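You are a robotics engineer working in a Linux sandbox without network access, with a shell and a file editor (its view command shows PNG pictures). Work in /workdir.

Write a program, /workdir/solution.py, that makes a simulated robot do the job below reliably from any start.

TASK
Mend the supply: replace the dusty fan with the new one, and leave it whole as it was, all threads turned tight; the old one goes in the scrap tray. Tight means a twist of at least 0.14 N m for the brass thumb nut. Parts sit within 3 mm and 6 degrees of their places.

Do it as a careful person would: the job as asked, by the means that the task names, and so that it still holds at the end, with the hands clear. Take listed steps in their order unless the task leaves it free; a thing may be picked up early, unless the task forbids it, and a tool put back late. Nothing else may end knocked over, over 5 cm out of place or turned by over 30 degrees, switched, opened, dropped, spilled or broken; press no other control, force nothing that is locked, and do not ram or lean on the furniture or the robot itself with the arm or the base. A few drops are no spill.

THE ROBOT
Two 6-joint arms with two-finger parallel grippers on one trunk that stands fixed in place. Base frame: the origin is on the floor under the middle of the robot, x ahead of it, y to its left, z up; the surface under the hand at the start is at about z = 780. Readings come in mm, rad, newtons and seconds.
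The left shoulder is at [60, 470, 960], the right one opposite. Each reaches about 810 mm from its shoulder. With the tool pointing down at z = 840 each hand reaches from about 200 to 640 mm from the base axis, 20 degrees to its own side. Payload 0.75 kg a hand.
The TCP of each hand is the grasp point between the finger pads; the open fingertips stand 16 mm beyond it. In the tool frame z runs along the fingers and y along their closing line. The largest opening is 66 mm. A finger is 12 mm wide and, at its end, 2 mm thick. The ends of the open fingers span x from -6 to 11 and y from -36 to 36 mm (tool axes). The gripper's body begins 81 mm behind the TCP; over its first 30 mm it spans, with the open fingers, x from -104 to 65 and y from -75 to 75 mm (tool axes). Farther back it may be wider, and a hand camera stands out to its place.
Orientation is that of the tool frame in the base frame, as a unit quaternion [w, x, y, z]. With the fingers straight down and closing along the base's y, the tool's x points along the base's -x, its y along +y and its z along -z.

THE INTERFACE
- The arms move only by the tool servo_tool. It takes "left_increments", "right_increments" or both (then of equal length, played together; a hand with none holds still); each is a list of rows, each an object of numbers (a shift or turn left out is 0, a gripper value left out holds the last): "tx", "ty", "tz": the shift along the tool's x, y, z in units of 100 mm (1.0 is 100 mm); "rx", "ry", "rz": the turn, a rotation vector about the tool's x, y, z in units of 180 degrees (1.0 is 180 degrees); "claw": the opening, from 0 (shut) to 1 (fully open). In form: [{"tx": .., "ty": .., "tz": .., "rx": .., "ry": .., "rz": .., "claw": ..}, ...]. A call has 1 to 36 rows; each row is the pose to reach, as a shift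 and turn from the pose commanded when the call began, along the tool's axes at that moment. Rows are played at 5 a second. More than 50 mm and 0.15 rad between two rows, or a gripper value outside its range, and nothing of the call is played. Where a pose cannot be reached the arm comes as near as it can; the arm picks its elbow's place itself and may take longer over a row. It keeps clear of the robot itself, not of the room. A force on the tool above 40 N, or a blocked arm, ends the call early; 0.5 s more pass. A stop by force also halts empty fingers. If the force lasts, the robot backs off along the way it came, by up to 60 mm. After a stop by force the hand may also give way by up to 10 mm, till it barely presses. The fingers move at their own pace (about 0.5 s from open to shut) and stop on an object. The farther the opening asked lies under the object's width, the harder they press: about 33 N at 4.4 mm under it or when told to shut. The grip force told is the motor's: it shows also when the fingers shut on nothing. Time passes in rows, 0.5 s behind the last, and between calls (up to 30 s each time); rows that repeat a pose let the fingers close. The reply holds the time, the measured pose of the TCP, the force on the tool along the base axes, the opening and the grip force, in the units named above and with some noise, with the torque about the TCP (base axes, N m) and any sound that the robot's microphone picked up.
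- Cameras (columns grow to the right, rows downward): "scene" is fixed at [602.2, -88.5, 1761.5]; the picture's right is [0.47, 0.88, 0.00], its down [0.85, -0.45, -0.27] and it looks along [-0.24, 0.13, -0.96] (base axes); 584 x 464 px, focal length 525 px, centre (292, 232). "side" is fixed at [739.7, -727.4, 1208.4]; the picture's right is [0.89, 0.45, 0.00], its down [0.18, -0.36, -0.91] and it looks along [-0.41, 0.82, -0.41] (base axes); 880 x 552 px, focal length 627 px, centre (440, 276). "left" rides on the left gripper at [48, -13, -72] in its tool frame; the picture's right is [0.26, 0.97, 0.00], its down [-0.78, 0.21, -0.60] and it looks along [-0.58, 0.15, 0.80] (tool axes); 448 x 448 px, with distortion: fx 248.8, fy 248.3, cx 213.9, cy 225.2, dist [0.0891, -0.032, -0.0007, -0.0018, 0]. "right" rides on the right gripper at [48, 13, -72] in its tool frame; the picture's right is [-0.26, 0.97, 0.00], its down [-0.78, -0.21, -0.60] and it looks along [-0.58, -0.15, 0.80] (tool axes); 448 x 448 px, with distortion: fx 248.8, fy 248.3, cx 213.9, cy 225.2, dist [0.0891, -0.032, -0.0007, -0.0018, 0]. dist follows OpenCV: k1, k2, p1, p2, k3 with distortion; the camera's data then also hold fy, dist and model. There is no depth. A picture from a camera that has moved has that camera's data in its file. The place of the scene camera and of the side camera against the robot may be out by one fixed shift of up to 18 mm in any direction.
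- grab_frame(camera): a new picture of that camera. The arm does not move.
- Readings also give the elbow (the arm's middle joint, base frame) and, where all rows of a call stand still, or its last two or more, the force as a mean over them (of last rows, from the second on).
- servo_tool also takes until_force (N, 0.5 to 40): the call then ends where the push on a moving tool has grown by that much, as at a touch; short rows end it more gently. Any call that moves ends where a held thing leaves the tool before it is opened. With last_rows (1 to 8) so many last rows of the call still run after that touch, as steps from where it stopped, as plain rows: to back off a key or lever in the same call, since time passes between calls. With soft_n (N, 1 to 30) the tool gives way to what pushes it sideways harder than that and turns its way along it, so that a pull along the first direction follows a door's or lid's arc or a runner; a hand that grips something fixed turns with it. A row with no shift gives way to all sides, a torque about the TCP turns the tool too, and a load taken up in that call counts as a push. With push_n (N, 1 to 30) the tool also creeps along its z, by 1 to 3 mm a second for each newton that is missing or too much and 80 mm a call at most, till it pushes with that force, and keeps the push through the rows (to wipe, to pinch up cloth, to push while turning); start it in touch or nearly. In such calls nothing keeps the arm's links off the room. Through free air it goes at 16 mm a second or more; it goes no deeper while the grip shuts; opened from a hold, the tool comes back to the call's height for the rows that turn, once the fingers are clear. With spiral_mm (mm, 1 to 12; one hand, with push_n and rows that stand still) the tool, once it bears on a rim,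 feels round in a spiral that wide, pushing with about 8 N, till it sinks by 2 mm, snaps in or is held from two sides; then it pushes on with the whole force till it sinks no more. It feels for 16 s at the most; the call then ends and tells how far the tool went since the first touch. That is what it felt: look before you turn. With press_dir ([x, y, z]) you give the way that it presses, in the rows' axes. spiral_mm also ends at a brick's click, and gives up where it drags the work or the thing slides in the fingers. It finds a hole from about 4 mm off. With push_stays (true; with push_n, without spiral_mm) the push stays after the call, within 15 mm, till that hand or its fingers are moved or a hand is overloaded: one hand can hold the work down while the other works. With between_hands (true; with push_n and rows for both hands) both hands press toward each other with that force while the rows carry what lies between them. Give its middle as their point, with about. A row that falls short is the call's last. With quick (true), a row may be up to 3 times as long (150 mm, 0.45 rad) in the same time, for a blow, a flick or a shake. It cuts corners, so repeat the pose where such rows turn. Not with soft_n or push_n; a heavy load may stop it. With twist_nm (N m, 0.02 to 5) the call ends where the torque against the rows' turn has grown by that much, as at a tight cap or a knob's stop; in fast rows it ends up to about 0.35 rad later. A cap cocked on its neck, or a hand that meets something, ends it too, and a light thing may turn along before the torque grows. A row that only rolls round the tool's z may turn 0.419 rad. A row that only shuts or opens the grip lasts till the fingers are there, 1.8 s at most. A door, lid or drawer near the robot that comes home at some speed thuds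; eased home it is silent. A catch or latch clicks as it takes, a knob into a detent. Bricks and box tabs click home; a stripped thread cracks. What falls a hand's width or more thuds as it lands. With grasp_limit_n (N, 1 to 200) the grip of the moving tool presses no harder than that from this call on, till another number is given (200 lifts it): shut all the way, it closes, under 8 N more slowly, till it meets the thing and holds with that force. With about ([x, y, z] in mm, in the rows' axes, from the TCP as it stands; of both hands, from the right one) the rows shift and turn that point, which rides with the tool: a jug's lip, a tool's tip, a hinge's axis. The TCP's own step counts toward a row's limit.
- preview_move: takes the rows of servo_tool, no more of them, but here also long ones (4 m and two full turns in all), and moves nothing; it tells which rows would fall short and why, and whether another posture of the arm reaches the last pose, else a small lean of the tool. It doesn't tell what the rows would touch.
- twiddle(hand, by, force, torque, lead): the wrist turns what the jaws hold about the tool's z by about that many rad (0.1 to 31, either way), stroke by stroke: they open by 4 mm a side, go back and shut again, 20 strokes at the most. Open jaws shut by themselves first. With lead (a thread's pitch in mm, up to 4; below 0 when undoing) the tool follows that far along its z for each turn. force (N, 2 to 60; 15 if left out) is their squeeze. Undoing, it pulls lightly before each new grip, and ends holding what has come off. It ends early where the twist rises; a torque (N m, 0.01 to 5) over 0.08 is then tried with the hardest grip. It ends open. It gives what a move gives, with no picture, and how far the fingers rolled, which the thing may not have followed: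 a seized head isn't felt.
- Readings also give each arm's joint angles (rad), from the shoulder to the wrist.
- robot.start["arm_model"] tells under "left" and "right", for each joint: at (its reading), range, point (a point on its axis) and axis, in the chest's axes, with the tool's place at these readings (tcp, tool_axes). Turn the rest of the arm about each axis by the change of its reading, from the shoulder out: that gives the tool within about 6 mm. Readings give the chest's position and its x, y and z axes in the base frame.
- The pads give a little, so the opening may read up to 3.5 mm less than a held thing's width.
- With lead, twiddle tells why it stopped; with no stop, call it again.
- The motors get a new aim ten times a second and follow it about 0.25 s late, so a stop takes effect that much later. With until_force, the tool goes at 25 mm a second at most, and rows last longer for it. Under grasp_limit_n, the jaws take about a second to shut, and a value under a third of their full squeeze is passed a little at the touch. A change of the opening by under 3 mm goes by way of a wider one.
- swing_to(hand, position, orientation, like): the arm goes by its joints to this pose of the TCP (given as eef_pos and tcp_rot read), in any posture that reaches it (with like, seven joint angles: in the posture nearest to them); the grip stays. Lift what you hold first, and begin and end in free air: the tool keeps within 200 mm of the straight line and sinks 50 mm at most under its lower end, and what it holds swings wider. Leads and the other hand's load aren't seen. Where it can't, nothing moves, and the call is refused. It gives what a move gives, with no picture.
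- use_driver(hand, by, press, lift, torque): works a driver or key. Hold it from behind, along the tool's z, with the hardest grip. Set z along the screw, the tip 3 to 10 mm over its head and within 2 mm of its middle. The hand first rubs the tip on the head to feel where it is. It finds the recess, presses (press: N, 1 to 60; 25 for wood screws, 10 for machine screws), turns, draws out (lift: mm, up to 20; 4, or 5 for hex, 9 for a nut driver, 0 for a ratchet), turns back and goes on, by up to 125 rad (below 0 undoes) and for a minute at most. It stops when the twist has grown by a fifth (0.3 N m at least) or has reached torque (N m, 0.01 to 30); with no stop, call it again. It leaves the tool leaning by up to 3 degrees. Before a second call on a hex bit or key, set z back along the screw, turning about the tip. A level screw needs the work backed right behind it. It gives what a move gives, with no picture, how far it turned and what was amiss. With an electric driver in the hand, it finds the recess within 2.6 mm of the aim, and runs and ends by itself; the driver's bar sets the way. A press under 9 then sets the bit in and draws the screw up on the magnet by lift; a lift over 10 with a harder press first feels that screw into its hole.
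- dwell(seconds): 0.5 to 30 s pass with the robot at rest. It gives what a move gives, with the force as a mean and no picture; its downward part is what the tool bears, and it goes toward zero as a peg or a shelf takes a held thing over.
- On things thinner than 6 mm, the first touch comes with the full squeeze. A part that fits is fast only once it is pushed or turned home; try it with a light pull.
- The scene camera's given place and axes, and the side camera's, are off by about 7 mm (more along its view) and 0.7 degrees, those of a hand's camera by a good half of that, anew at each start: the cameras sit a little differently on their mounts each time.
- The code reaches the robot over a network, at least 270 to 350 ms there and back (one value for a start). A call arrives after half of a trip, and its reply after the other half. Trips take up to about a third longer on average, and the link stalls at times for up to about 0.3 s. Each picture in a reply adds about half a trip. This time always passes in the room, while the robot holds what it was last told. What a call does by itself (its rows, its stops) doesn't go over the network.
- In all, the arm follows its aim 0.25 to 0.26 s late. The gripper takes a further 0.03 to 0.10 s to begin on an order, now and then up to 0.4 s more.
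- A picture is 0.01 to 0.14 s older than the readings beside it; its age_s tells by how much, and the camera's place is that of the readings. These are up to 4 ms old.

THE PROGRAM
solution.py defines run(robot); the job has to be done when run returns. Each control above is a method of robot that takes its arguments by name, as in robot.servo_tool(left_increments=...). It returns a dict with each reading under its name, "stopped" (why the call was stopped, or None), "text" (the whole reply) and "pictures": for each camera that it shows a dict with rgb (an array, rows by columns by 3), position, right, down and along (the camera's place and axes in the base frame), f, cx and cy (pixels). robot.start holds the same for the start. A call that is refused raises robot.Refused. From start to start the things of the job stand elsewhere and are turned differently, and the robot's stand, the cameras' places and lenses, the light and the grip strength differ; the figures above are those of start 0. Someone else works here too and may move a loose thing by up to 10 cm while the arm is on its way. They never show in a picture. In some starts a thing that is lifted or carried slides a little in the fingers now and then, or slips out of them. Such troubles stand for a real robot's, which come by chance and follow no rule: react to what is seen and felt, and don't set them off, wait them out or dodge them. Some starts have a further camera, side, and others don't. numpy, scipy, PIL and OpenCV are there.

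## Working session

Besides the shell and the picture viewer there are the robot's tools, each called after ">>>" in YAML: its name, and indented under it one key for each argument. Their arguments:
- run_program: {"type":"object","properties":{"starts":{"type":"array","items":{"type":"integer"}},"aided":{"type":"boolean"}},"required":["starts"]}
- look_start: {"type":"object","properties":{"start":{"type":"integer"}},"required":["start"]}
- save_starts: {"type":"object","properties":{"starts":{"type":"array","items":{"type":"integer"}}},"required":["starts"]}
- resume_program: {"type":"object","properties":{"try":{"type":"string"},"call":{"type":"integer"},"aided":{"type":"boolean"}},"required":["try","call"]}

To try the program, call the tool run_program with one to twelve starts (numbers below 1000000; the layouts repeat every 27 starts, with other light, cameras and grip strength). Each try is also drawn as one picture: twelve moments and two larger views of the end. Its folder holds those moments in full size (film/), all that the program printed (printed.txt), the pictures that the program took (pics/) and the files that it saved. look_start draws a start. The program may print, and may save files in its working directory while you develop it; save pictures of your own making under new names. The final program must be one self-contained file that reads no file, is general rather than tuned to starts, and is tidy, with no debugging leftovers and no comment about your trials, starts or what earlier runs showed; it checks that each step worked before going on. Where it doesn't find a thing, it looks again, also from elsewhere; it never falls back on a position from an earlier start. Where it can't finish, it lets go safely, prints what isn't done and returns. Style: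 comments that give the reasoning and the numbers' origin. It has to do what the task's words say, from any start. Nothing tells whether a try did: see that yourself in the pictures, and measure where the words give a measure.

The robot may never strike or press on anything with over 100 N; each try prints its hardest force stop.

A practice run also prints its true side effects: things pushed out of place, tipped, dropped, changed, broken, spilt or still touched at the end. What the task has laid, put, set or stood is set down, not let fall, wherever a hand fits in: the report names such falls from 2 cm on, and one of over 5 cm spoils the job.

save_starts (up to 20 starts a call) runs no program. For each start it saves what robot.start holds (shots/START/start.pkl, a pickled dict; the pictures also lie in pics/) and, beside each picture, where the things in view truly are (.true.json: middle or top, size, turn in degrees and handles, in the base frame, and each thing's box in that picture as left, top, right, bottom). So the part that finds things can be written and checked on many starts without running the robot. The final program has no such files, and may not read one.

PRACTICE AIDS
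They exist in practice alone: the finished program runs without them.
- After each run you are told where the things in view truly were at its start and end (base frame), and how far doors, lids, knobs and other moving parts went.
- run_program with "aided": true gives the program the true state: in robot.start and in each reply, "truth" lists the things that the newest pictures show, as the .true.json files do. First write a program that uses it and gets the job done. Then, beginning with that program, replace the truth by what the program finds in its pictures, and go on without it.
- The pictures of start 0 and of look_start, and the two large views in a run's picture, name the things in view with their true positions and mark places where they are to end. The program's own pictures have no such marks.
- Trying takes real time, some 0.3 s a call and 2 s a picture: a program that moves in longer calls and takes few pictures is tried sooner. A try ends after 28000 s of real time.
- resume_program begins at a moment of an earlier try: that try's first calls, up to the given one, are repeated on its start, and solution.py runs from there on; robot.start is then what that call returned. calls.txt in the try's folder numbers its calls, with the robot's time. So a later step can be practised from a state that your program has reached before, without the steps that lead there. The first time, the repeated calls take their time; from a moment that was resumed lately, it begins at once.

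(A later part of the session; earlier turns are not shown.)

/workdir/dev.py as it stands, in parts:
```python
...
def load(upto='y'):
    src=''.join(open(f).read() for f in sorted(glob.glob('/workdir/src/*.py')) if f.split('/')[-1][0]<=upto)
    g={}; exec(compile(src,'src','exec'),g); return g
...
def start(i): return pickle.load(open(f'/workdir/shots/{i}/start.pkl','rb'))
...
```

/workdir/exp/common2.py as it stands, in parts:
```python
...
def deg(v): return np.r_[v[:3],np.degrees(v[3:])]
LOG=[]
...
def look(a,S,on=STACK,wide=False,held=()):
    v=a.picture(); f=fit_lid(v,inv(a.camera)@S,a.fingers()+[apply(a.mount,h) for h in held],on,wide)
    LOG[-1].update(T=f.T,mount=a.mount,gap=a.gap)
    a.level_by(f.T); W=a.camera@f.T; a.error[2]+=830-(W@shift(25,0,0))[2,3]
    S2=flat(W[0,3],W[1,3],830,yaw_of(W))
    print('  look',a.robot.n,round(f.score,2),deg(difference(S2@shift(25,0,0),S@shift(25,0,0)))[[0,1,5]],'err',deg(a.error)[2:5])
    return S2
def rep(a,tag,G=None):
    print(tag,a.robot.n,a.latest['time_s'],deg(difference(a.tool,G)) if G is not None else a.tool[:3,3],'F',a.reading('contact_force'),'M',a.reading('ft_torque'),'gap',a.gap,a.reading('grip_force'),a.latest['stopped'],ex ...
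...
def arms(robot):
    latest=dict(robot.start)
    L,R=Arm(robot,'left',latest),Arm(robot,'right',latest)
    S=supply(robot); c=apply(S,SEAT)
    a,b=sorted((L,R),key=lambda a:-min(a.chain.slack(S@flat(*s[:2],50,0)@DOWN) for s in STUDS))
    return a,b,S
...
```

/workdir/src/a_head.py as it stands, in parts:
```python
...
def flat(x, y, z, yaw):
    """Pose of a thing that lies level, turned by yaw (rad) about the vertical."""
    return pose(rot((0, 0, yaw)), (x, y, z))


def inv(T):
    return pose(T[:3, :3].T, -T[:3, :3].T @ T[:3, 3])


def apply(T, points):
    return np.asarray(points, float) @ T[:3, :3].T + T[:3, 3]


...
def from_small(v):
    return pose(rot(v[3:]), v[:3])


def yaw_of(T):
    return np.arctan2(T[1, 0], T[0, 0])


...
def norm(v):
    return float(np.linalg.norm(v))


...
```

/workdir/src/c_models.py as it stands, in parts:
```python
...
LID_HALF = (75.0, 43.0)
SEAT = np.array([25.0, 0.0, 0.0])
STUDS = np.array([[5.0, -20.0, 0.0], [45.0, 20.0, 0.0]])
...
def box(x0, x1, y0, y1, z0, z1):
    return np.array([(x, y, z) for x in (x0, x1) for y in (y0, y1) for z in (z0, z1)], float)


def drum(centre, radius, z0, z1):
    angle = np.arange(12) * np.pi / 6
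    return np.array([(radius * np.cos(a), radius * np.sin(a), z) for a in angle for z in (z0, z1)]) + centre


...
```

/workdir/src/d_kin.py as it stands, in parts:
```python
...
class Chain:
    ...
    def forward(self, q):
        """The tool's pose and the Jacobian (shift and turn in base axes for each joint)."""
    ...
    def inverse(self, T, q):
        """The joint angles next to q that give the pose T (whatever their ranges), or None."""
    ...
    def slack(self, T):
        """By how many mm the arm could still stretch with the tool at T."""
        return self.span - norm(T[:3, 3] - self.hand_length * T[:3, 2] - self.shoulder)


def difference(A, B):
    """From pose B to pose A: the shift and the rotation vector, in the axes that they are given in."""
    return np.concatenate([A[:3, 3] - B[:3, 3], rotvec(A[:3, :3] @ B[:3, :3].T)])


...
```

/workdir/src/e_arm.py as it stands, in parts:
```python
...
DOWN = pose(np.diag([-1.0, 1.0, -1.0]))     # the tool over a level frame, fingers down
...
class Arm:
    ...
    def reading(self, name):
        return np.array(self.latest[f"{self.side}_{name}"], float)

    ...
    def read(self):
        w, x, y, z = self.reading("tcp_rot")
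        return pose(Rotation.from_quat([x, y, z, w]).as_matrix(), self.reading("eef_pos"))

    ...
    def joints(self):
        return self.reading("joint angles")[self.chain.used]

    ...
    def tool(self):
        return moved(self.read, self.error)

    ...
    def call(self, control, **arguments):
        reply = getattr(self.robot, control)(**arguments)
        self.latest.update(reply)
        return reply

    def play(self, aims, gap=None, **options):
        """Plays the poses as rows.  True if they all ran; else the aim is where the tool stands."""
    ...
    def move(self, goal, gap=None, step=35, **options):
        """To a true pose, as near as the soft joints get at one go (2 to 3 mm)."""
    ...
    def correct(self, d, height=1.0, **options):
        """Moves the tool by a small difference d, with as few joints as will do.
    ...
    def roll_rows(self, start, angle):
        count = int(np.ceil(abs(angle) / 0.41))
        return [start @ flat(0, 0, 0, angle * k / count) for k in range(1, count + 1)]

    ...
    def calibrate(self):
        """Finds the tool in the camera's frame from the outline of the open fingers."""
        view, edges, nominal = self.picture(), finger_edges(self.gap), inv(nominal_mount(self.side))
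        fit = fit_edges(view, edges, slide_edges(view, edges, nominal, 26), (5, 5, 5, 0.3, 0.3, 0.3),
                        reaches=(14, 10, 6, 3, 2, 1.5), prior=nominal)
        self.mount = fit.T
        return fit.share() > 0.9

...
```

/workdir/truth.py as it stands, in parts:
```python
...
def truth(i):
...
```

```bash
cd /workdir && cat src/e_arm.py exp/common2.py exp/e6.py
```

```text
# ---------------------------------------------------------------------------------------------
# One arm: moving it, and knowing where its tool truly is
# ---------------------------------------------------------------------------------------------

class Trouble(Exception):
    """A step did not work, and the job cannot go on as planned."""


DOWN = pose(np.diag([-1.0, 1.0, -1.0]))     # the tool over a level frame, fingers down
FULL_GAP = 66.0
TIP = 15.2
TICK = 2 * np.pi / 4096
# How far the aim must lead each joint (rad) before it turns, downwards and upwards in its angle.
LEAD = np.array([[-2.5, -24, -4, -3, -4, -3], [2.5, 4, 6, 3, 2, 3]]) / 1000
LEAD_ROOM = np.array([5, 16, 14, 10, 10, 10]) / 1000


class Arm:
    def __init__(self, robot, side, latest):
        self.robot, self.side, self.latest = robot, side, latest
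        chest = pose(np.array(latest["chest axes"]).T, latest["chest position"])
        self.chain = Chain(latest["arm_model"][side], chest)
        self.aim = self.read
        self.lead = LEAD.copy()
        self.error = np.zeros(6)                # from the read pose to the true one
        self.mount = inv(nominal_mount(side))   # the tool in the camera's frame

    def reading(self, name):
        return np.array(self.latest[f"{self.side}_{name}"], float)

    @property
    def read(self):
        w, x, y, z = self.reading("tcp_rot")
        return pose(Rotation.from_quat([x, y, z, w]).as_matrix(), self.reading("eef_pos"))

    @property
    def joints(self):
        return self.reading("joint angles")[self.chain.used]

    @property
    def gap(self):
        return float(self.reading("finger_gap"))

    @property
    def tool(self):
        return moved(self.read, self.error)

    @property
    def camera(self):
        return self.tool @ inv(self.mount)

    def as_read(self, T):
        return moved(T, -self.error)

    def call(self, control, **arguments):
        reply = getattr(self.robot, control)(**arguments)
        self.latest.update(reply)
        return reply

    def play(self, aims, gap=None, **options):
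        """Plays the poses as rows.  True if they all ran; else the aim is where the tool stands."""
        gaps = gap if isinstance(gap, list) else [gap] * len(aims)
        for first in range(0, len(aims), 36):
            rows = []
            for aim, gap in zip(aims[first:first + 36], gaps[first:]):
                step = small(inv(self.aim) @ aim) / np.repeat([100, np.pi], 3)
                rows.append(dict(zip(("tx", "ty", "tz", "rx", "ry", "rz"), step.tolist())))
                if gap is not None:
                    rows[-1]["claw"] = float(np.clip(gap / FULL_GAP, 0, 1))
            reply = self.call("servo_tool", **{f"{self.side}_increments": rows}, **options)
            if reply["stopped"] or "out of reach" in reply["text"] or "push_n" in options:
                self.aim = self.read
                return False
            self.aim = aim
        return True

    def way(self, goal, step):
        """Poses from the present aim to another, no more than step (mm) apart, easing in and out.

        The wrist goes in a straight line, which stays within reach if both ends do, and the hand
        rolls whichever way keeps its last joint within range."""
        start, length = self.aim, self.chain.hand_length
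        swing = np.cross(start[:3, 2], goal[:3, 2])
        swing = unit(swing) * np.arctan2(norm(swing), start[:3, 2] @ goal[:3, 2])
        roll = rotvec((rot(swing) @ start[:3, :3]).T @ goal[:3, :3])[2]
        wrists = [T[:3, 3] - length * T[:3, 2] for T in (start, goal)]
        unrolled = self.chain.inverse(pose(rot(swing) @ start[:3, :3], goal[:3, 3]), self.joints)
        if unrolled is not None:
            roll = wrap(unrolled[5] + self.roll_sign * roll) - unrolled[5]
            roll *= self.roll_sign
        travel = max(norm(goal[:3, 3] - start[:3, 3]), norm(wrists[1] - wrists[0]))
        count = int(np.ceil(1.25 * max(travel / step, np.hypot(norm(swing), roll) / 0.13, 0.1)))
        poses = []
        for t in np.arange(1, count + 1) / count:
            t -= 0.25 * np.sin(2 * np.pi * t) / (2 * np.pi)
            R = rot(swing * t) @ start[:3, :3] @ rot((0, 0, roll * t))
            poses.append(pose(R, wrists[0] + t * (wrists[1] - wrists[0]) + length * R[:, 2]))
        return poses

    @property
    def roll_sign(self):
        return float(np.sign(self.chain.axes[5] @ self.chain.tool[:3, 2]))

    def led(self, change):
        """The aim under which the joints turn by change (rad); those with no change keep theirs."""
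        now = self.joints
        aims = self.chain.inverse(self.aim, now)
        aims = now if aims is None else aims
        wanted = now + change + np.where(change > 0, self.lead[1], self.lead[0])
        aims = np.where(np.abs(change) > TICK / 2, wanted, aims)
        aims[2] = max(aims[2], self.chain.straight + 0.02)
        return np.clip(aims, self.chain.range[:, 0] + 0.004, self.chain.range[:, 1] - 0.004)

    def move(self, goal, gap=None, step=35, **options):
        """To a true pose, as near as the soft joints get at one go (2 to 3 mm)."""
        target = self.as_read(goal)
        q = self.chain.inverse(target, self.joints)
        if q is None:
            raise Trouble(f"the {self.side} hand cannot reach {goal[:3, 3].round()}")
        q[5] = wrap(q[5])
        poses = self.way(self.chain.forward(self.led(q - self.joints))[0], step)
        return self.play(poses + poses[-1:], gap, **options)

    def turn_joints(self, change, learn=True, **options):
        """A small move by the joints, which also learns the lead that each one needs."""
        before, aims = self.joints, self.led(change)
        done = self.play(self.way(self.chain.forward(aims)[0], 8), **options)
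        if done and learn:
            for j in np.flatnonzero(np.abs(change) > TICK / 2):
                way, needed = int(change[j] > 0), aims[j] - self.joints[j]
                if (self.joints[j] - before[j]) * np.sign(change[j]) > TICK / 2:
                    self.lead[way, j] += 0.5 * (needed - self.lead[way, j])
                else:
                    self.lead[way, j] += 0.7 * (needed - self.lead[way, j])
            self.lead = np.clip(self.lead, LEAD - LEAD_ROOM, LEAD + LEAD_ROOM)
        return done

    def correct(self, d, height=1.0, **options):
        """Moves the tool by a small difference d, with as few joints as will do.

        Every joint that turns stops up to 1 mm off at the tool.  The waist and the wrist's pitch
        are the finest, and the shoulder alone moves the tool almost straight up or down, at the
        price of a little tilt; so the elbow and the forearm's roll are used only when needed."""
        jacobian = self.chain.forward(self.joints)[1]
        joints = [0, 4, 5] + ([1] if abs(d[2]) > height else [])
        rows = [0, 1, 5] + ([2] if abs(d[2]) > height else [])
        change = np.zeros(6)
        change[joints] = np.linalg.solve(jacobian[np.ix_(rows, joints)], d[rows])
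        left = d - jacobian @ change
        if norm(left[3:5]) > np.radians(1.0) or abs(left[2]) > 1.5 * height:
            # Damping keeps the elbow from swinging far for little gain when the arm is stretched.
            weights = np.array([1, 1, 1, 150, 150, 150])
            system = np.vstack([jacobian * weights[:, None], np.eye(6) * 8])
            change = np.linalg.lstsq(system, np.append(d * weights, np.zeros(6)), rcond=None)[0]
        return self.turn_joints(change, **options)

    def settle(self, goal, sideways=1.0, height=1.5, tries=4):
        """Corrects by the readings till the tool is within the given mm of a true pose."""
        for attempt in range(tries + 1):
            d = difference(goal, self.tool)
            there = norm(d[:2]) < sideways and abs(d[2]) < height and norm(d[3:]) < np.radians(1.2)
            if there or attempt == tries:
                return there
            self.correct(d, height * 0.7)

    def roll_rows(self, start, angle):
        count = int(np.ceil(abs(angle) / 0.41))
        return [start @ flat(0, 0, 0, angle * k / count) for k in range(1, count + 1)]

    def set_gap(self, gap, **options):
        self.play([self.aim] * 3, gap, **options)

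    def picture(self):
        return View(self.robot.grab_frame(camera=self.side)["pictures"][self.side])

    def fingers(self):
        return [apply(self.mount, solid) for solid in finger_solids(self.gap)]

    def calibrate(self):
        """Finds the tool in the camera's frame from the outline of the open fingers."""
        view, edges, nominal = self.picture(), finger_edges(self.gap), inv(nominal_mount(self.side))
        fit = fit_edges(view, edges, slide_edges(view, edges, nominal, 26), (5, 5, 5, 0.3, 0.3, 0.3),
                        reaches=(14, 10, 6, 3, 2, 1.5), prior=nominal)
        self.mount = fit.T
        return fit.share() > 0.9

    def level_by(self, T, trust=1.0):
        """Corrects the tool's tilt by a level thing seen at T in the camera's frame."""
        normal = (self.camera @ T)[:3, 2]
        self.error[3:] += trust * np.cross(normal, [0, 0, 1])

import pickle
np.set_printoptions(precision=2,suppress=True,linewidth=200)
def deg(v): return np.r_[v[:3],np.degrees(v[3:])]
LOG=[]
class Spy:
    def __init__(s,robot): s._r=robot; s.start=robot.start; s.Refused=robot.Refused; s.n=0
    def __getattr__(s,name):
        def f(**kw):
            r=getattr(s._r,name)(**kw); s.n+=1; LOG.append(dict(n=s.n,name=name,kw=kw,r=r)); return r
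        return f
def extra(r):
    return [l for l in r['text'].split('\n') if not any(l.startswith(k) for k in ('time_s','left_','right_','chest','left joints','right joints'))]
def save(): pickle.dump(LOG,open('log.pkl','wb'))
def truth(r,name): return [t for t in r['truth'] if t['name']==name]
def supply(robot):
    t=truth(robot.start,'power supply')[0]
    return flat(*t['centre'][:2],830,np.radians(t['yaw']))
def look(a,S,on=STACK,wide=False,held=()):
    v=a.picture(); f=fit_lid(v,inv(a.camera)@S,a.fingers()+[apply(a.mount,h) for h in held],on,wide)
    LOG[-1].update(T=f.T,mount=a.mount,gap=a.gap)
    a.level_by(f.T); W=a.camera@f.T; a.error[2]+=830-(W@shift(25,0,0))[2,3]
    S2=flat(W[0,3],W[1,3],830,yaw_of(W))
    print('  look',a.robot.n,round(f.score,2),deg(difference(S2@shift(25,0,0),S@shift(25,0,0)))[[0,1,5]],'err',deg(a.error)[2:5])
    return S2
def rep(a,tag,G=None):
    print(tag,a.robot.n,a.latest['time_s'],deg(difference(a.tool,G)) if G is not None else a.tool[:3,3],'F',a.reading('contact_force'),'M',a.reading('ft_torque'),'gap',a.gap,a.reading('grip_force'),a.latest['stopped'],extra(a.latest))
def run(robot):
    try: main(Spy(robot))
    finally: save()
def arms(robot):
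    latest=dict(robot.start)
    L,R=Arm(robot,'left',latest),Arm(robot,'right',latest)
    S=supply(robot); c=apply(S,SEAT)
    a,b=sorted((L,R),key=lambda a:-min(a.chain.slack(S@flat(*s[:2],50,0)@DOWN) for s in STUDS))
    return a,b,S
def lastpic():
    return View(list([l for l in LOG if l['name']=='grab_frame'][-1]['r']['pictures'].values())[0])
def nut_at(a,S,xy,z):
    v=lastpic(); T=inv(a.camera)@S@shift(xy[0],xy[1],z)
    f=fit_edges(v,NUT,slide_edges(v,NUT,T,12),(3,3,3,.2,.2,.01),reaches=(3,2,1.5))
    P=inv(S)@a.camera@f.T; top=apply(P,(0,0,14)); cam=(inv(S)@a.camera)[:3,3]; ray=top-cam
    k=(np.array(xy[:2])-cam[:2])@ray[:2]/(ray[:2]@ray[:2])
    return P[:3,3],(cam+k*ray)[2]-14,f.share('rim'),f.share('hole')
def main(robot):
    a,b,S=arms(robot)
    b.move(flat(300,380*(1 if b.side=='left' else -1),1020,0)@DOWN); print(a.calibrate())
    def at(x,y,z,yaw): return S@flat(x,y,z,np.radians(yaw))@DOWN
    a.move(at(10,0,105,90)); S=look(a,S,wide=True)
    c=STUDS[0]
    a.move(at(c[0],c[1],66,90),gap=32); S=look(a,S)
    # start of the undoing stroke
    q6=2.35*a.roll_sign; G=at(c[0],c[1],66,90)@flat(0,0,0,(q6-a.joints[5])*a.roll_sign)
    a.move(G); yaw=np.degrees(yaw_of(inv(S)@G@DOWN)); S=look(a,S)
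    z=27
    for k in range(18):
        for it in range(5):
            G=at(c[0],c[1],z+20,yaw); d=difference(G,a.tool); print('     d',deg(d))
            if norm(d[:2])<0.9 and abs(d[2])<1.5: break
            a.correct(d); S=look(a,S)
        n=nut_at(a,S,c,z); z=float(np.clip(n[1],z-1,z+2)); print('NUT',k,n,[(t['centre'],t['yaw'],t['tilt']) for t in truth(LOG[-1]['r'],'brass thumb nut')])
        A=a.aim; rows=a.roll_rows(A,-4.7)
        a.play([A,A]+rows+rows[-1:],gap=0 if k==0 else 17); rep(a,'turned',G)
        robot.grab_frame(camera=a.side)
        E=a.aim; rows=a.roll_rows(E,(q6-a.joints[5])*a.roll_sign)
        a.play([E,E]+rows+rows[-1:],gap=32); S=look(a,S)
```

```bash
cd /workdir && grep -h "^NUT" runs/008_start0/printed.txt | cut -c1-220; echo; grep -h "^turned" runs/008_start0/printed.txt | cut -c1-220; ls runs/008_start0 runs/008_start0/pics | head -40; cat dev.py mont.py truth.py
```

```text
NUT 0 (array([  4.88, -19.86,  26.3 ]), np.float64(26.25366416770686), 0.8611111111111112, 0.6428571428571429) [([350.0, -43.0, 864.0], -134.0, 0), ([351.0, -100.0, 864.0], -134.0, 0)]
NUT 1 (array([  6.44, -18.74,  24.27]), np.float64(27.282867616544777), 0.7777777777777778, 0.5) [([350.0, -43.0, 864.0], 136.0, 0), ([351.0, -100.0, 864.0], -134.0, 0)]
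NUT 2 (array([  6.06, -18.81,  25.26]), np.float64(27.77671405726744), 0.6944444444444444, 0.5714285714285714) [([350.0, -43.0, 865.0], 49.0, 0), ([351.0, -100.0, 864.0], -134.0, 0)]
NUT 3 (array([  5.93, -18.8 ,  25.85]), np.float64(28.15177171944778), 0.7777777777777778, 0.5714285714285714) [([350.0, -43.0, 865.0], -41.0, 0), ([351.0, -100.0, 864.0], -134.0, 0)]
NUT 4 (array([  5.61, -19.16,  26.91]), np.float64(28.455523340887382), 0.6111111111111112, 0.5714285714285714) [([350.0, -43.0, 866.0], -130.0, 0), ([351.0, -100.0, 864.0], -134.0, 0)]
NUT 5 (array([  6.04, -18.84,  26.92]), np.float64(29.377445381433404), 0.6666666666666666, 0.5714285714285714) [([350.0, -43.0, 867.0], 141.0, 0), ([351.0, -99.0, 864.0], -134.0, 0)]
NUT 6 (array([  5.96, -18.82,  27.44]), np.float64(29.788427379326208), 0.6944444444444444, 0.5714285714285714) [([349.0, -43.0, 867.0], 51.0, 0), ([350.0, -99.0, 864.0], -134.0, 0)]
NUT 7 (array([  5.02, -19.38,  29.27]), np.float64(29.833375534537197), 0.6944444444444444, 0.6428571428571429) [([349.0, -43.0, 868.0], -39.0, 0), ([350.0, -99.0, 864.0], -133.0, 0)]
NUT 8 (array([  5.51, -19.29,  29.41]), np.float64(30.669578231624897), 0.5833333333333334, 0.5714285714285714) [([349.0, -42.0, 868.0], -129.0, 0), ([350.0, -98.0, 864.0], -134.0, 0)]
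NUT 9 (array([  6.56, -18.64,  28.14]), np.float64(31.4192173161225), 0.7222222222222222, 0.5) [([348.0, -42.0, 868.0], 140.0, 0), ([350.0, -98.0, 864.0], -134.0, 0)]
NUT 10 (array([  4.32, -19.96,  30.45]), np.float64(29.526200709059793), 0.7777777777777778, 0.5) [([349.0, -42.0, 868.0], 47.0, 0), ([350.0, -98.0, 864.0], -134.0, 0)]
NUT 11 (array([  4.16, -20.47,  31.35]), np.float64(29.831429307733387), 0.7777777777777778, 0.5714285714285714) [([349.0, -41.0, 868.0], -45.0, 0), ([350.0, -98.0, 864.0], -134.0, 0)]
NUT 12 (array([  5.32, -19.22,  29.14]), np.float64(30.290060203559165), 0.6111111111111112, 0.6428571428571429) [([349.0, -42.0, 868.0], -136.0, 0), ([350.0, -98.0, 864.0], -134.0, 0)]
NUT 13 (array([  6.14, -18.55,  28.48]), np.float64(31.259620735924727), 0.6388888888888888, 0.5714285714285714) [([349.0, -42.0, 868.0], 130.0, 0), ([350.0, -98.0, 864.0], -134.0, 0)]
NUT 14 (array([  5.59, -19.16,  28.94]), np.float64(30.497629374926476), 0.5277777777777778, 0.6428571428571429) [([349.0, -42.0, 868.0], 39.0, 0), ([350.0, -98.0, 864.0], -134.0, 0)]
NUT 15 (array([  5.68, -19.07,  28.66]), np.float64(30.348506215244015), 0.5833333333333334, 0.5714285714285714) [([349.0, -41.0, 868.0], -50.0, 0), ([350.0, -98.0, 864.0], -134.0, 0)]
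NUT 16 (array([  4.81, -19.45,  29.78]), np.float64(29.976486775721796), 0.6944444444444444, 0.5714285714285714) [([349.0, -42.0, 868.0], -143.0, 0), ([350.0, -98.0, 864.0], -134.0, 0)]
NUT 17 (array([  4.42, -19.92,  30.56]), np.float64(29.819941824005724), 0.8055555555555556, 0.5714285714285714) [([349.0, -42.0, 868.0], 124.0, 0), ([350.0, -98.0, 864.0], -134.0, 0)]

turned 17 25.7 [  0.52   0.14   1.28   0.52  -0.09 -90.92] F [ 8.  10.2 -3.7] M [-0.14  0.25 -0.07] gap 18.6 32.8 None []
turned 31 44.7 [ -0.71   0.42  -1.67   0.12  -0.22 -90.64] F [-7.1 -8.2  6.8] M [ 0.05 -0.17  0.  ] gap 18.9 14.7 None []
turned 39 58.7 [ -0.55   0.4    1.88   0.46  -0.1  -91.15] F [-1.   0.4 -1.7] M [ 0.17 -0.17 -0.04] gap 18.9 14.9 None []
turned 53 79.4 [  0.04   0.75  -2.02   0.14  -0.21 -91.08] F [-5.4 -7.7  4.1] M [ 0.02 -0.03  0.  ] gap 18.9 14.8 None []
turned 67 99.3 [  0.69   0.71   1.23   1.03  -0.17 -91.44] F [ 5.9  8.2 -0.3] M [-0.21  0.2  -0.01] gap 18.9 14.9 None []
turned 81 119.9 [ -1.81   0.57  -1.26   0.08  -0.22 -90.91] F [0.4 0.7 4.4] M [ 0.1  -0.15 -0.01] gap 18.9 15.0 None []
turned 91 135.1 [ -0.08   0.84   1.97   0.87  -0.48 -90.91] F [-0.1 -0.8 -3.4] M [ 0.17 -0.16  0.06] gap 18.9 15.4 None []
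turned 105 155.5 [  2.06   0.62   5.7    0.82   0.26 -90.82] F [ 6.5  8.2 -0.7] M [-0.23  0.14 -0.01] gap 18.9 12.3 None []
turned 113 170.1 [  0.4    1.06   2.05   0.19  -0.05 -90.84] F [ 9.1 11.9 -0.1] M [-0.23  0.21 -0.03] gap 18.9 15.1 None []
turned 119 181.9 [ -0.94   0.19  -0.84  -0.46   0.1  -91.04] F [-3.6 -4.9  2.8] M [ 0.29 -0.08 -0.04] gap 19.1 15.3 None []
turned 131 200.6 [ -0.58   0.36   0.02  -0.21   0.08 -90.98] F [0.9 0.5 4.4] M [-0.13  0.1  -0.01] gap 19.1 15.6 None []
turned 137 212.8 [ -0.26   0.38   1.12   0.2   -0.05 -90.76] F [1.9 3.2 0.2] M [ 0.19 -0.04 -0.07] gap 19.1 15.4 None []
turned 151 232.9 [  0.58   0.1    5.42   0.32  -0.02 -91.12] F [ 5.2  6.4 -0.6] M [-0.17  0.13 -0.02] gap 19.1 15.4 None []
turned 159 247.2 [  0.3    0.89   3.4    0.23  -0.04 -91.02] F [ 0.3 -0.1  0.4] M [ 0.15 -0.02 -0.06] gap 19.1 15.9 None []
turned 165 258.6 [  0.08   0.47  -0.02  -0.06   0.09 -90.81] F [ -8.9 -11.8   1.3] M [ 0.18 -0.14 -0.06] gap 19.1 15.5 None []
turned 169 268.0 [ -0.38   0.51  -1.35  -0.27  -0.1  -91.51] F [-5.3 -7.5  0. ] M [ 0.17 -0.16 -0.03] gap 19.1 15.1 None []
turned 173 278.2 [  0.27   0.26  -1.11  -0.32  -0.26 -91.99] F [-1.3 -1.1  1.5] M [-0.16  0.24 -0.08] gap 19.1 15.7 None []
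turned 179 289.4 [ -0.84   0.44   3.69   0.18  -0.09 -90.86] F [ 9.  14.2 -0.1] M [-0.14  0.17 -0.03] gap 19.1 15.0 None []
runs/008_start0:
calls.txt
film
film.png
log.pkl
pics
printed.txt
solution.py

runs/008_start0/pics:
000_left.json
000_left.png
000_right.json
000_right.png
000_scene.json
000_scene.png
000_side.json
000_side.png
002_right.json
002_right.png
005_right.json
005_right.png
007_right.json
007_right.png
010_right.json
010_right.png
012_right.json
012_right.png
014_right.json
014_right.png
017_right.json
017_right.png
019_right.json
019_right.png
022_right.json
022_right.png
024_right.json
024_right.png
027_right.json
027_right.png
import glob,pickle,cv2,numpy as np,mont
from truth import truth
np.set_printoptions(precision=2,suppress=True,linewidth=200)
def load(upto='y'):
    src=''.join(open(f).read() for f in sorted(glob.glob('/workdir/src/*.py')) if f.split('/')[-1][0]<=upto)
    g={}; exec(compile(src,'src','exec'),g); return g
globals().update({k:v for k,v in load().items() if not k.startswith('__')})
def start(i): return pickle.load(open(f'/workdir/shots/{i}/start.pkl','rb'))
def draw(view,fits,s=2,gamma=0.8,box=None):
    im=cv2.resize((255*view.rgb[:,:,::-1]**gamma).astype('u1'),None,fx=s,fy=s,interpolation=cv2.INTER_CUBIC)
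    for f in fits:
        if f is None: continue
        for p,ok in zip(view.project(apply(f.T,f.edges.points)),f.agrees):
            cv2.circle(im,tuple((((p+.5)*s-.5)*16).round().astype(int)),14,(0,255,0) if ok else (0,0,255),-1,cv2.LINE_AA,4)
    if box: im=im[box[1]*s:box[3]*s,box[0]*s:box[2]*s]
    return im
def deg(v): return np.r_[v[:3],np.degrees(v[3:])]
def rectify(view,T,x0,x1,y0,y1,s=8,z=0,gamma=1):
    X,Y=np.meshgrid(np.arange(x0,x1,1/s),np.arange(y1,y0,-1/s))
    q=view.project(apply(T,np.stack([X,Y,0*X+z],-1))).astype('f4')
    im=cv2.remap((255*view.rgb[:,:,::-1]**gamma).astype('u1'),q,None,cv2.INTER_CUBIC)
    st=5 if s>=10 else 10
    for x in range(-200,201,st):
        cv2.line(im,(int((x-x0)*s),0),(int((x-x0)*s),10),(0,255,0)); cv2.putText(im,str(x),(int((x-x0)*s),22),0,.4,(0,255,0))
        cv2.line(im,(0,int((y1-x)*s)),(10,int((y1-x)*s)),(0,255,0)); cv2.putText(im,str(x),(12,int((y1-x)*s)),0,.4,(0,255,0))
    return im
import sys,cv2,numpy as np,os
def mont(files,out,cols=3,scale=1.0,crop=None):
    ims=[]
    for f in files:
        im=cv2.imread(f) if isinstance(f,str) else f
        if crop: im=im[crop[1]:crop[3],crop[0]:crop[2]]
        im=cv2.resize(im,None,fx=scale,fy=scale,interpolation=cv2.INTER_CUBIC)
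        if isinstance(f,str): cv2.putText(im,os.path.basename(f)[:-4],(3,14),0,0.5,(0,255,0),1)
        ims.append(im)
    h=max(i.shape[0] for i in ims); w=max(i.shape[1] for i in ims)
    ims=[cv2.copyMakeBorder(i,0,h-i.shape[0],0,w-i.shape[1],cv2.BORDER_CONSTANT) for i in ims]
    while len(ims)%cols: ims.append(np.zeros_like(ims[0]))
    cv2.imwrite(out,np.vstack([np.hstack(ims[i:i+cols]) for i in range(0,len(ims),cols)]))
if __name__=='__main__':
    a=sys.argv[1:]
    crop=None
    if a[0].startswith('crop='): crop=[int(x) for x in a[0][5:].split(',')]; a=a[1:]
    mont(a[2:],'v/m.png',int(a[0]),float(a[1]),crop)
import json, numpy as np
def truth(i):
    T={}
    for c in ['scene','side','left','right']:
        try: t=json.load(open(f'/workdir/shots/{i}/pics/000_{c}.true.json'))['things']
        except: continue
        for x in t:
            key=(tuple(x.get('centre',x.get('top'))),x['yaw'])
            if key not in T.setdefault(x['name'],[]): T[x['name']].append(key)
    return T
```

View /workdir/start0/pics/000_scene.png

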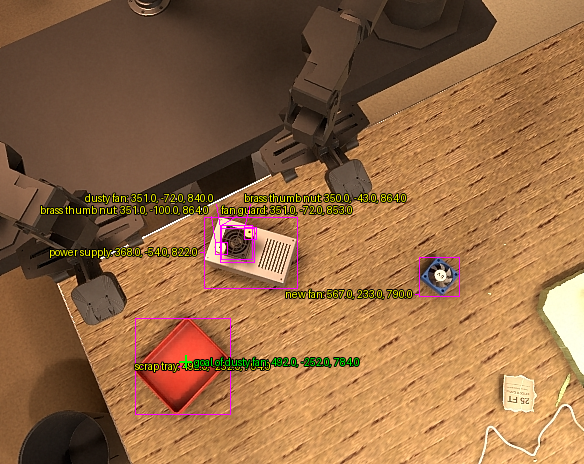

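```bash
cd /workdir && cat > t11.py <<'EOF'
import sys
from dev import *
run=sys.argv[1]; side=sys.argv[2]
L=pickle.load(open(f'runs/{run}/log.pkl','rb'))
st=start(int(run.split('start')[1]))
a=Arm(None,side,dict(st))
aim=a.read
for l in L[:int(sys.argv[3])]:
    if l['name']!='servo_tool' or side+'_increments' not in l['kw']: continue
    rows=l['kw'][side+'_increments']; r=rows[-1]
    aim=aim@from_small(np.array([r.get(k,0) for k in ('tx','ty','tz','rx','ry','rz')])*np.repeat([100,np.pi],3))
    q0=a.joints; a.latest.update(l['r']); q=a.joints
    qa=a.chain.inverse(aim,q)
    print(l['n'],len(rows),l['r']['time_s'],'dq',((q-q0)*1000).round(0)[:5],'aim-q',((qa-q)*1000).round(0),'z',a.read[2,3].round(1),'Fz',a.reading('contact_force')[2])
EOF
python3 t11.py 008_start0 right 125
```

```text
3 9 6.4 dq [ 258.  546. -422.   -4. -142.] aim-q [ -4.   9. -13.  -0.   1.  -1.] z 934.7 Fz -1.3
5 3 9.8 dq [ 27.  66.   7.   7. -57.] aim-q [ -1.   1.  14.  10. -13.  -4.] z 899.6 Fz 4.2
7 8 12.8 dq [-2. -1. 10.  0. -7.] aim-q [ -2. -25.   4.   6.  -2.   5.] z 896.6 Fz -1.6
9 6 15.5 dq [  0.  15.  30.   4. -53.] aim-q [-6.  7.  2.  8. -1. -9.] z 880.2 Fz 3.2
11 1 17.2 dq [ 3.  4.  1.  0. -5.] aim-q [ 1.  3.  1.  8. -3. -5.] z 877.7 Fz 2.4
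13 3 19.3 dq [-7.  0. -1.  1.  4.] aim-q [ -1. -28.   2.   7.  -8.   3.] z 878.2 Fz -6.0
15 1 21.0 dq [ 4. -2. -2. -1. -4.] aim-q [ -1. -28.   4.   8.  -5.  -8.] z 879.9 Fz -3.4
17 15 25.7 dq [-2. -3.  2.  1.  0.] aim-q [  2. -25.   2.   5.  -5.  -7.] z 880.9 Fz -3.7
19 15 30.2 dq [ 4. -2.  0.  0.  0.] aim-q [ -3. -23.   2.   7.  -5.  -2.] z 882.2 Fz -2.8
21 3 32.3 dq [0. 7. 0. 0. 7.] aim-q [-5.  5.  2.  7. -4.  1.] z 878.3 Fz 0.9
23 1 34.0 dq [-4.  2.  0.  0. -2.] aim-q [ -2.   3.   2.   7. -11.   1.] z 877.7 Fz 0.0
25 3 36.0 dq [ 4. -7.  0.  2. -7.] aim-q [ -2. -24.   2.   5.  -5.  -2.] z 881.3 Fz -3.3
27 3 38.1 dq [-4.  1.  1.  0.  4.] aim-q [-2.  9.  1.  5. -2. -4.] z 879.1 Fz 1.9
29 1 39.8 dq [ 0.  4.  2.  0. -4.] aim-q [-2.  5. -1.  5. -8. -3.] z 877.6 Fz 1.5
31 15 44.7 dq [ 2.  3. -7.  0.  6.] aim-q [ -4.   2.   6.   3. -14.  -0.] z 877.6 Fz 6.8
33 15 50.1 dq [ -2.   2.   0.  -3. -14.] aim-q [-2. -0.  6.  8. -0.  2.] z 876.8 Fz 1.9
35 3 52.2 dq [ 0. -3.  0.  3. 22.] aim-q [  0. -30.   6.   5.  -9.   1.] z 877.8 Fz -5.8
37 1 53.8 dq [ 0. -6.  0.  0. -5.] aim-q [  0. -25.   6.   5. -11.   5.] z 880.5 Fz -4.4
39 15 58.7 dq [ 2. -3.  4.  0. -5.] aim-q [ -1. -22.   2.   3.  -6.  -7.] z 881.7 Fz -1.7
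41 15 63.3 dq [ 0. -2.  0.  0.  0.] aim-q [ -2. -20.   2.   5.  -6.   8.] z 882.7 Fz -2.9
43 3 65.5 dq [-4.  5.  0.  0. -5.] aim-q [ 0.  7.  2.  5. -1. 10.] z 879.7 Fz 3.6
45 4 67.7 dq [ 0. -8.  1. -2.  3.] aim-q [  2. -22.   1.   7.  -4.  -1.] z 884.3 Fz -1.8
47 4 70.0 dq [ 4. 10.  0.  0.  2.] aim-q [ 1.  4.  1.  7. -5. -2.] z 878.4 Fz 0.7
49 3 72.2 dq [ 0. -3.  0.  0. -4.] aim-q [ -2. -26.   1.   7.  -8.  -4.] z 880.8 Fz -2.0
51 3 74.2 dq [0. 0. 0. 0. 0.] aim-q [-3.  8.  1.  7. -0. -5.] z 880.7 Fz 2.9
53 15 79.4 dq [ 0.  5. -5.  0.  6.] aim-q [-3.  3.  6.  5. -6. -8.] z 879.5 Fz 4.1
55 15 84.4 dq [-4.  5. -1.  4.  0.] aim-q [ 1. -2.  7.  3. -6.  8.] z 877.0 Fz 2.3
57 3 86.5 dq [ 0. -5.  0. -4. 14.] aim-q [  4. -28.   7.   7.  -9.   7.] z 879.7 Fz -5.2
59 1 88.2 dq [ 6. -2.  0.  0. -4.] aim-q [  1. -27.   7.   7. -14.   6.] z 880.5 Fz -3.9
61 1 90.0 dq [  0.  -3.   0.  -1. -10.] aim-q [ -3. -24.   7.   8.  -7.   3.] z 882.4 Fz -1.6
63 3 92.1 dq [-2.  0. 12.  1. -4.] aim-q [-1. 10. -5.  7.  3.  2.] z 879.5 Fz 2.8
65 4 94.4 dq [-2.  0. -7.  0. -2.] aim-q [  1. -30.   2.   7. -13.  -2.] z 880.7 Fz -4.6
67 15 99.3 dq [ 2. -6.  5.  0. -5.] aim-q [ -1. -24.  -3.   5.  -8.  -8.] z 882.0 Fz -0.3
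69 15 103.9 dq [ 0. -1. -9.  2. -3.] aim-q [ -1. -23.   6.   5.  -5.   6.] z 885.4 Fz -2.0
71 4 106.1 dq [ 0. 19.  0.  0. 24.] aim-q [-1. -1.  6.  5. -8.  4.] z 876.0 Fz 0.5
73 4 108.4 dq [ -2. -14.   2.  -2. -16.] aim-q [  1. -27.   4.   7.  -6.   1.] z 882.5 Fz -2.9
75 3 110.5 dq [4. 2. 2. 2. 2.] aim-q [-1.  5.  2.  5. -0. -0.] z 881.0 Fz 2.6
77 4 112.7 dq [-2. -9.  0. -2. -5.] aim-q [  1. -24.   2.   7.  -5.  -0.] z 885.4 Fz -2.2
79 4 115.0 dq [2. 7. 3. 0. 5.] aim-q [-1.  6. -1.  7.  0.  6.] z 880.7 Fz 0.3
81 15 119.9 dq [ 1.  7. -8.  0. 11.] aim-q [ -2.  -1.   7.   5. -11.  -3.] z 880.3 Fz 4.4
83 15 124.9 dq [-1.  2.  0.  2. -7.] aim-q [-1. -3.  7.  5. -4.  7.] z 878.7 Fz 2.2
85 3 127.0 dq [ 0.  0.  0. -2. 12.] aim-q [ -1. -33.   7.   7.  -9.  -4.] z 878.8 Fz -5.4
87 1 128.7 dq [ 0. -4.  0. -1.  0.] aim-q [ -1. -34.   7.   8. -13.  -4.] z 881.1 Fz -5.5
89 1 130.4 dq [ 0. -2. -2.  3. -4.] aim-q [  1. -32.   9.   5. -13.   3.] z 881.8 Fz -4.3
91 15 135.1 dq [ 1. -5.  5. -3. -7.] aim-q [  1. -27.   4.   6.  -6.  -9.] z 883.6 Fz -3.4
93 15 139.8 dq [ 0. -3.  0.  3. -1.] aim-q [  0. -24.   4.   5.  -5.   7.] z 884.7 Fz -2.5
95 3 141.8 dq [-5.  0. 14.  0. -7.] aim-q [  0.  10. -10.   5.   6.  -2.] z 881.3 Fz 4.2
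97 1 143.4 dq [  4.   8. -12.   0.  19.] aim-q [ -1.  10. -14.  10.   5.  -2.] z 879.9 Fz -1.3
99 5 145.9 dq [  0.  -7. -18.   4.  -9.] aim-q [  1. -31.   4.   6. -13.   1.] z 888.9 Fz -4.5
101 5 148.3 dq [ 0. 19.  0.  0. 33.] aim-q [-2.  5.  4.  6. -2. -5.] z 878.9 Fz 2.4
103 4 150.6 dq [ -2. -15.   0.   0. -24.] aim-q [ -1. -25.   4.   6.  -2.   2.] z 887.4 Fz -1.9
105 15 155.5 dq [-2. -5.  7. -2. -4.] aim-q [  1. -20.  -3.   6.   2.  -6.] z 888.1 Fz -0.7
107 15 160.4 dq [  0.  -2. -10.   2.   9.] aim-q [  1. -18.   7.   6.  -7.   4.] z 891.6 Fz -0.1
109 4 162.8 dq [ 2. 17.  5. -2.  9.] aim-q [ 1.  7.  2.  8.  1. -5.] z 880.9 Fz 3.4
111 4 165.1 dq [ 0.  0. -3.  2. -6.] aim-q [  3. -33.   5.   6. -11.  -1.] z 882.1 Fz -4.8
113 15 170.1 dq [ 2. -5.  0. -2. -3.] aim-q [  1. -28.   5.   6.  -8.  -3.] z 884.7 Fz -0.1
115 15 174.6 dq [ 0. -5.  3.  2. -3.] aim-q [  1. -23.   2.   6.  -5.   7.] z 886.4 Fz -2.1
117 4 176.9 dq [-2.  5.  0.  0.  3.] aim-q [-1.  8.  2.  6.  2. -1.] z 884.0 Fz 3.0
119 15 181.9 dq [ 2.  5. -5.  0.  5.] aim-q [-3.  3.  7.  4. -3. -9.] z 882.9 Fz 2.8
121 15 187.0 dq [-2.  4.  2. -2.  2.] aim-q [-1. -1.  5.  8. -5.  0.] z 880.2 Fz 0.9
123 4 189.2 dq [  3. -12.   1.   2. -10.] aim-q [  1. -28.   4.   6.  -2.  -1.] z 886.6 Fz -1.9
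125 4 191.5 dq [ 0.  8.  4.  0. 10.] aim-q [-3.  5.  0.  6.  0. -1.] z 881.1 Fz 1.1
```

```bash
cd /workdir && cat > t12.py <<'EOF'
import sys
from dev import *
for run,side in (('008_start0','right'),('008_start2',None),('008_start8',None)):
    L=pickle.load(open(f'runs/{run}/log.pkl','rb'))
    side=[k for k in L[-2]['kw'] if 'incr' in k][0].split('_')[0]
    st=start(int(run.split('start')[1]))
    a=Arm(None,side,dict(st))
    aim=a.read; X=[];Y=[];G=[]
    for l in L:
        if l['name']!='servo_tool' or side+'_increments' not in l['kw']: continue
        rows=l['kw'][side+'_increments']; r=rows[-1]
        aim=aim@from_small(np.array([r.get(k,0) for k in ('tx','ty','tz','rx','ry','rz')])*np.repeat([100,np.pi],3))
        q0=a.joints; a.latest.update(l['r']); q=a.joints
        qa=a.chain.inverse(aim,q)
        if qa is None or a.gap<25: continue
        J=a.chain.forward(q)[1]
        tau=J.T@np.r_[a.reading('contact_force')/1000,a.reading('ft_torque')]
        X.append((qa-q)*1000);Y.append(tau)
    X=np.array(X);Y=np.array(Y)
    print(run,side,len(X),'q',q,'slack',a.chain.slack(a.read))
    for j in range(6):
        k,c=np.polyfit(X[:,j],Y[:,j],1)
        print(' j',j+1,'kp',round(-k*1000,1),'centre',round(-c/k,1),'corr',np.corrcoef(X[:,j],Y[:,j])[0,1].round(2),'resid mrad',(np.std(Y[:,j]-k*X[:,j]-c)/abs(k)).round(1),'tau range',np.percentile(Y[:,j],[2,20,80,98]),'x range',np.percentile(X[:,j],[2,20,80,98]).round(0))
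EOF
python3 t12.py
```

```text
008_start0 right 72 q [0.97 0.64 1.2  0.01 1.32 2.34] slack 74.42373295545212
 j 1 kp 26.6 centre -0.8 corr -0.18 resid mrad 9.6 tau range [-0.44 -0.22  0.16  0.67] x range [-4. -2.  1.  3.]
 j 2 kp 53.9 centre -5.5 corr -0.66 resid mrad 17.7 tau range [-1.83 -0.96  1.57  2.67] x range [-33. -27.   5.  10.]
 j 3 kp 157.0 centre -0.8 corr -0.3 resid mrad 13.7 tau range [-4.29 -2.87  1.07  3.68] x range [-12.   1.   6.   8.]
 j 4 kp -1.9 centre -0.8 corr 0.03 resid mrad 48.0 tau range [-0.16 -0.06  0.07  0.23] x range [3. 5. 7. 9.]
 j 5 kp -74.4 centre 3.1 corr 0.19 resid mrad 23.2 tau range [-3.43 -2.35  1.14  2.52] x range [-13.  -8.  -1.   5.]
 j 6 kp 2.7 centre 1.4 corr -0.42 resid mrad 9.9 tau range [-0.05 -0.03  0.02  0.06] x range [-7. -2.  6. 11.]
008_start2 left 70 q [ 0.7   0.51  1.42  0.09  1.2  -2.34] slack 109.75365192109882
 j 1 kp 34.6 centre -1.6 corr -0.38 resid mrad 8.4 tau range [-0.59 -0.28  0.16  0.73] x range [-6. -4.  3.  5.]
 j 2 kp 70.3 centre -2.0 corr -0.82 resid mrad 9.7 tau range [-1.79 -0.72  1.63  2.5 ] x range [-27. -23.   6.  11.]
 j 3 kp 242.3 centre 1.0 corr -0.48 resid mrad 6.1 tau range [-3.51 -1.49  1.07  3.34] x range [-6. -1.  3.  7.]
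 j 4 kp 12.9 centre 3.7 corr -0.18 resid mrad 9.8 tau range [-0.2  -0.13  0.08  0.29] x range [0. 3. 5. 7.]
 j 5 kp -61.9 centre 3.8 corr 0.14 resid mrad 21.6 tau range [-2.65 -1.71  0.87  2.03] x range [-8. -5. -0.  5.]
 j 6 kp 4.7 centre -3.5 corr -0.46 resid mrad 7.5 tau range [-0.06 -0.03  0.03  0.08] x range [-10.  -6.   0.   5.]
008_start8 right 66 q [0.78 0.87 0.79 0.08 1.48 2.35] slack 26.582138664531612
 j 1 kp 42.0 centre 1.1 corr -0.24 resid mrad 7.7 tau range [-0.66 -0.2   0.27  0.91] x range [-4. -1.  2.  4.]
 j 2 kp 23.9 centre -3.3 corr -0.23 resid mrad 64.4 tau range [-2.29 -1.09  1.84  3.2 ] x range [-40. -36.  -3.   3.]
 j 3 kp 187.6 centre 11.1 corr -0.22 resid mrad 15.7 tau range [-5.27 -2.93  2.61  5.29] x range [ 5. 11. 16. 19.]
 j 4 kp -10.4 centre -0.8 corr 0.17 resid mrad 9.5 tau range [-0.23 -0.1   0.1   0.17] x range [-5. -2. -0.  2.]
 j 5 kp 145.2 centre -12.1 corr -0.21 resid mrad 17.8 tau range [-4.74 -2.83  2.43  4.22] x range [-17. -11.  -5.  -1.]
 j 6 kp 0.3 centre -30.8 corr -0.05 resid mrad 57.1 tau range [-0.05 -0.03  0.    0.03] x range [-5. -2.  3.  5.]
```

```bash
cd /workdir
cat > exp/e7.py <<'EOF'
def sync(a,T):
    x,y,z,w=Rotation.from_matrix(T[:3,:3]).as_quat()
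    a.call('swing_to',hand=a.side,position=T[:3,3].tolist(),orientation=[w,x,y,z]); a.aim=T
    rep(a,'swung',T); a.play([T]*5); rep(a,'held',T)
def off(a): return ((a.chain.inverse(a.aim,a.joints)-a.joints)*1000).round(0)
def relaxed(a):
    q=a.joints; aims=a.chain.inverse(a.aim,q); aims[1]=q[1]+a.lead[:,1].mean()
    return a.chain.forward(aims)[0]
def creep(a,S,at):
    a.move(at(25,0,70,90)); S=look(a,S)
    for j,offs in ((1,(0,-24,5,-28,-6,-18,3,-30,8,-12)),(2,(-5,5,-10,10,-15,15,0,-8,8,0)),(4,(-4,4,-8,8,-12,12,0)),(0,(-2,2,-3,3,-5,5,0))):
        for o in offs:
            q=a.joints; aims=a.chain.inverse(a.aim,q)
            if j!=1: aims[1]=q[1]-0.012
            aims[j]=q[j]+o/1000; A=a.chain.forward(aims)[0]; t0=a.latest['time_s']
            a.play([A]*2); q1=a.joints; t1=a.latest['time_s']; a.play([A]*15); q2=a.joints
            print('CREEP j',j+1,o,'dq',((q1-q)*1000).round(1),round(t1-t0,1),((q2-q)*1000).round(1),round(a.latest['time_s']-t0,1),'off',off(a),a.reading('contact_force'))
def main(robot):
    a,b,S=arms(robot); sg=1 if a.side=='left' else -1
    sync(b,flat(300,-380*sg,1020,0)@DOWN)
    T=a.read.copy(); T[:3,:3]=DOWN[:3,:3]; T[2,3]=1020; sync(a,T); print(a.calibrate())
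    st={'S':S}
    def at(x,y,z,yaw): return st['S']@flat(x,y,z,np.radians(yaw))@DOWN
    def lk(**k): st['S']=look(a,st['S'],**k)
    def servo(x,y,z,yaw,side=0.9,h=1.5,n=5,**k):
        for it in range(n+1):
            d=difference(at(x,y,z,yaw),a.tool); print('     d',deg(d),off(a))
            if (norm(d[:2])<side and abs(d[2])<h) or it==n: return
            a.correct(d,h*.7,learn=False); lk(**k)
    def rel(): 
        P=inv(st['S'])@a.tool@DOWN; return P[:3,3],np.degrees(yaw_of(P))
    def tr(*names):
        r=[l for l in LOG if l['name']=='grab_frame'][-1]['r']
        print('   TRUTH',[(t['name'][-5:],t.get('centre'),t['yaw'],t.get('tilt')) for t in r['truth'] if any(n in t['name'] for n in names)])
    a.move(at(10,0,105,90)); lk(wide=True)
    if round(S[0,3]) in CREEPERS: return creep(a,st['S'],at)
    def spot(used):
        best=None
        things=[np.array(t['centre'][:2]) for t in robot.start['truth'] if t['name'] in('new fan','scrap tray') and 'centre' in t]
        for x in range(330,560,10):
            for y in range(-400,400,10):
                p=inv(S)@[x,y,830,1]
                if norm(np.maximum(np.abs(p[:2])-LID_HALF,0))<65 or any(norm(u-[x,y])<75 for u in used) or any(norm(u-[x,y])<130 for u in things): continue
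                if a.chain.slack(flat(x,y,797,0)@DOWN)<30: continue
                c=norm(apply(S,SEAT)[:2]-[x,y])
                if best is None or c<best[0]: best=(c,np.array([x,y]))
        used.append(best[1]); return best[1]
    used=[]
    def park(zt,gap):
        U=a.tool.copy(); U[2,3]=925; a.move(U); xy=spot(used); U[:2,3]=xy; a.move(U); robot.grab_frame(camera=a.side)
        U[2,3]=zt+12; a.move(U,step=20); robot.grab_frame(camera=a.side); rep(a,'over table',U); tr('nut','guard','dusty')
        U[2,3]=zt-4; a.move(U,step=4); robot.grab_frame(camera=a.side); rep(a,'on table',U); tr('nut','guard','dusty')
        a.play([relaxed(a)]*3,gap); U[2,3]=zt+50; a.move(U,step=15); robot.grab_frame(camera=a.side); tr('nut','guard','dusty'); U[2,3]=925; a.move(U)
    def trials(x,y,z,yaw,rise,offs,names,**k):
        for dx,dy,dyaw in offs:
            servo(x+dx,y+dy,z+rise+3,yaw+dyaw,side=0.6,h=2,**k); p0=rel()
            d=np.zeros(6); d[2]=-13; a.correct(d,learn=False); rep(a,'pressed'); lk(**k); p1=rel()
            print('TRIAL',names,(dx,dy,dyaw),'before',p0[0]-[x,y,z+rise],round(p0[1]-yaw,1),'after',p1[0]-[x,y,z+rise],round(p1[1]-yaw,1)); tr(names,'supply')
            U=a.tool.copy(); U[2,3]=830+z+rise+6; a.move(U,step=4); lk(**k); tr(names,'supply')
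    for i,c in enumerate(STUDS):
        a.move(at(c[0],c[1],75,90),gap=32)
        q6=2.8*a.roll_sign; G=at(c[0],c[1],66,90)@flat(0,0,0,(q6-a.joints[5])*a.roll_sign)
        a.move(G); yaw=np.degrees(yaw_of(inv(st['S'])@G@DOWN)); lk()
        for k in range(7):
            servo(c[0],c[1],47+0.6*k,yaw,side=1.3,h=2.5)
            A=relaxed(a); rows=a.roll_rows(A,-5.6)
            a.play([A,A]+rows+rows[-1:],gap=0 if k==0 else 17); rep(a,'turned')
            if k==6: break
            E=a.aim; rows=a.roll_rows(E,(q6-a.joints[5])*a.roll_sign)
            a.play([E,E]+rows+rows[-1:],gap=32); lk(); tr('nut')
        held=[drum((0,0,0),11,0,22)]
        lk(held=held); p,y0=rel(); print('GRIP',p,y0); tr('nut')
        U=a.tool.copy(); U[2,3]+=12; a.move(U,step=3); rep(a,'lifted'); lk(held=held); tr('nut','supply')
        U[2,3]+=20; a.move(U,step=5); rep(a,'lifted'); lk(held=held); tr('nut','supply')
        if i==0: trials(p[0],p[1],p[2],y0,4,((2.5,0,0),(0,1.6,0),(-1,0,0),(0,0,0)),'nut',held=held)
        park(780+p[2]-31,32)
    for name,z,rise,h in (('guard',37.3,15,7),('dusty',20,35,20)):
        a.move(at(25,0,95,90),gap=66); lk(wide=True); a.move(at(25,0,z+25,90),step=10); lk(); a.move(at(25,0,z+1,90),step=6); lk(); servo(25,0,z,90,side=1.5,h=1.3)
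        a.play([relaxed(a)]*4,42); rep(a,'gripped')
        held=[box(-28,28,-26,26,17-h-5,20)]
        lk(held=held); p,y0=rel(); print('GRIP',p,y0); tr(name,'supply')
        for up in (8,rise+6):
            a.move(at(p[0],p[1],p[2]+up,y0),step=3); rep(a,'lifted'); lk(held=held); tr(name,'supply')
        trials(p[0],p[1],p[2],y0,rise,((2.5,0,0),(0,1.6,0),(0,0,3),(-1,0,0),(0,0,0)),name,held=held)
        park(780+p[2]-(20 if name=='guard' else 0),66)
    for yaw in (90,0):
        a.move(at(25,0,70,yaw)); lk(wide=True)
    nf=truth(robot.start,'new fan')[0]
    for z in (900,850,820):
        G=flat(*nf['centre'][:2],z,np.radians(nf['yaw']))@DOWN
        if a.chain.slack(G)>5: a.move(G); robot.grab_frame(camera=a.side)
EOF
python3 - <<'EOF'
from truth import truth
for i in (0,2,8,10,4,6,12): print(i,truth(i)['power supply'],truth(i)['new fan'])
EOF
```

```text
0 [((368.0, -54.0, 822.0), -134.0)] [((567.0, 233.0, 790.0), -159.0)]
2 [((441.0, 145.0, 822.0), -108.0)] [((601.0, 99.0, 790.0), 79.0)]
8 [((476.0, -70.0, 822.0), -112.0)] [((541.0, 159.0, 790.0), -41.0)]
10 [((349.0, -3.0, 822.0), -119.0)] [((474.0, 136.0, 790.0), -46.0)]
4 [((392.0, -16.0, 822.0), -114.0)] [((614.0, 200.0, 790.0), -148.0)]
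6 [((383.0, 95.0, 822.0), -71.0)] [((511.0, 208.0, 790.0), -1.0)]
12 [((437.0, 83.0, 822.0), -133.0)] [((353.0, -91.0, 790.0), -50.0)]
```

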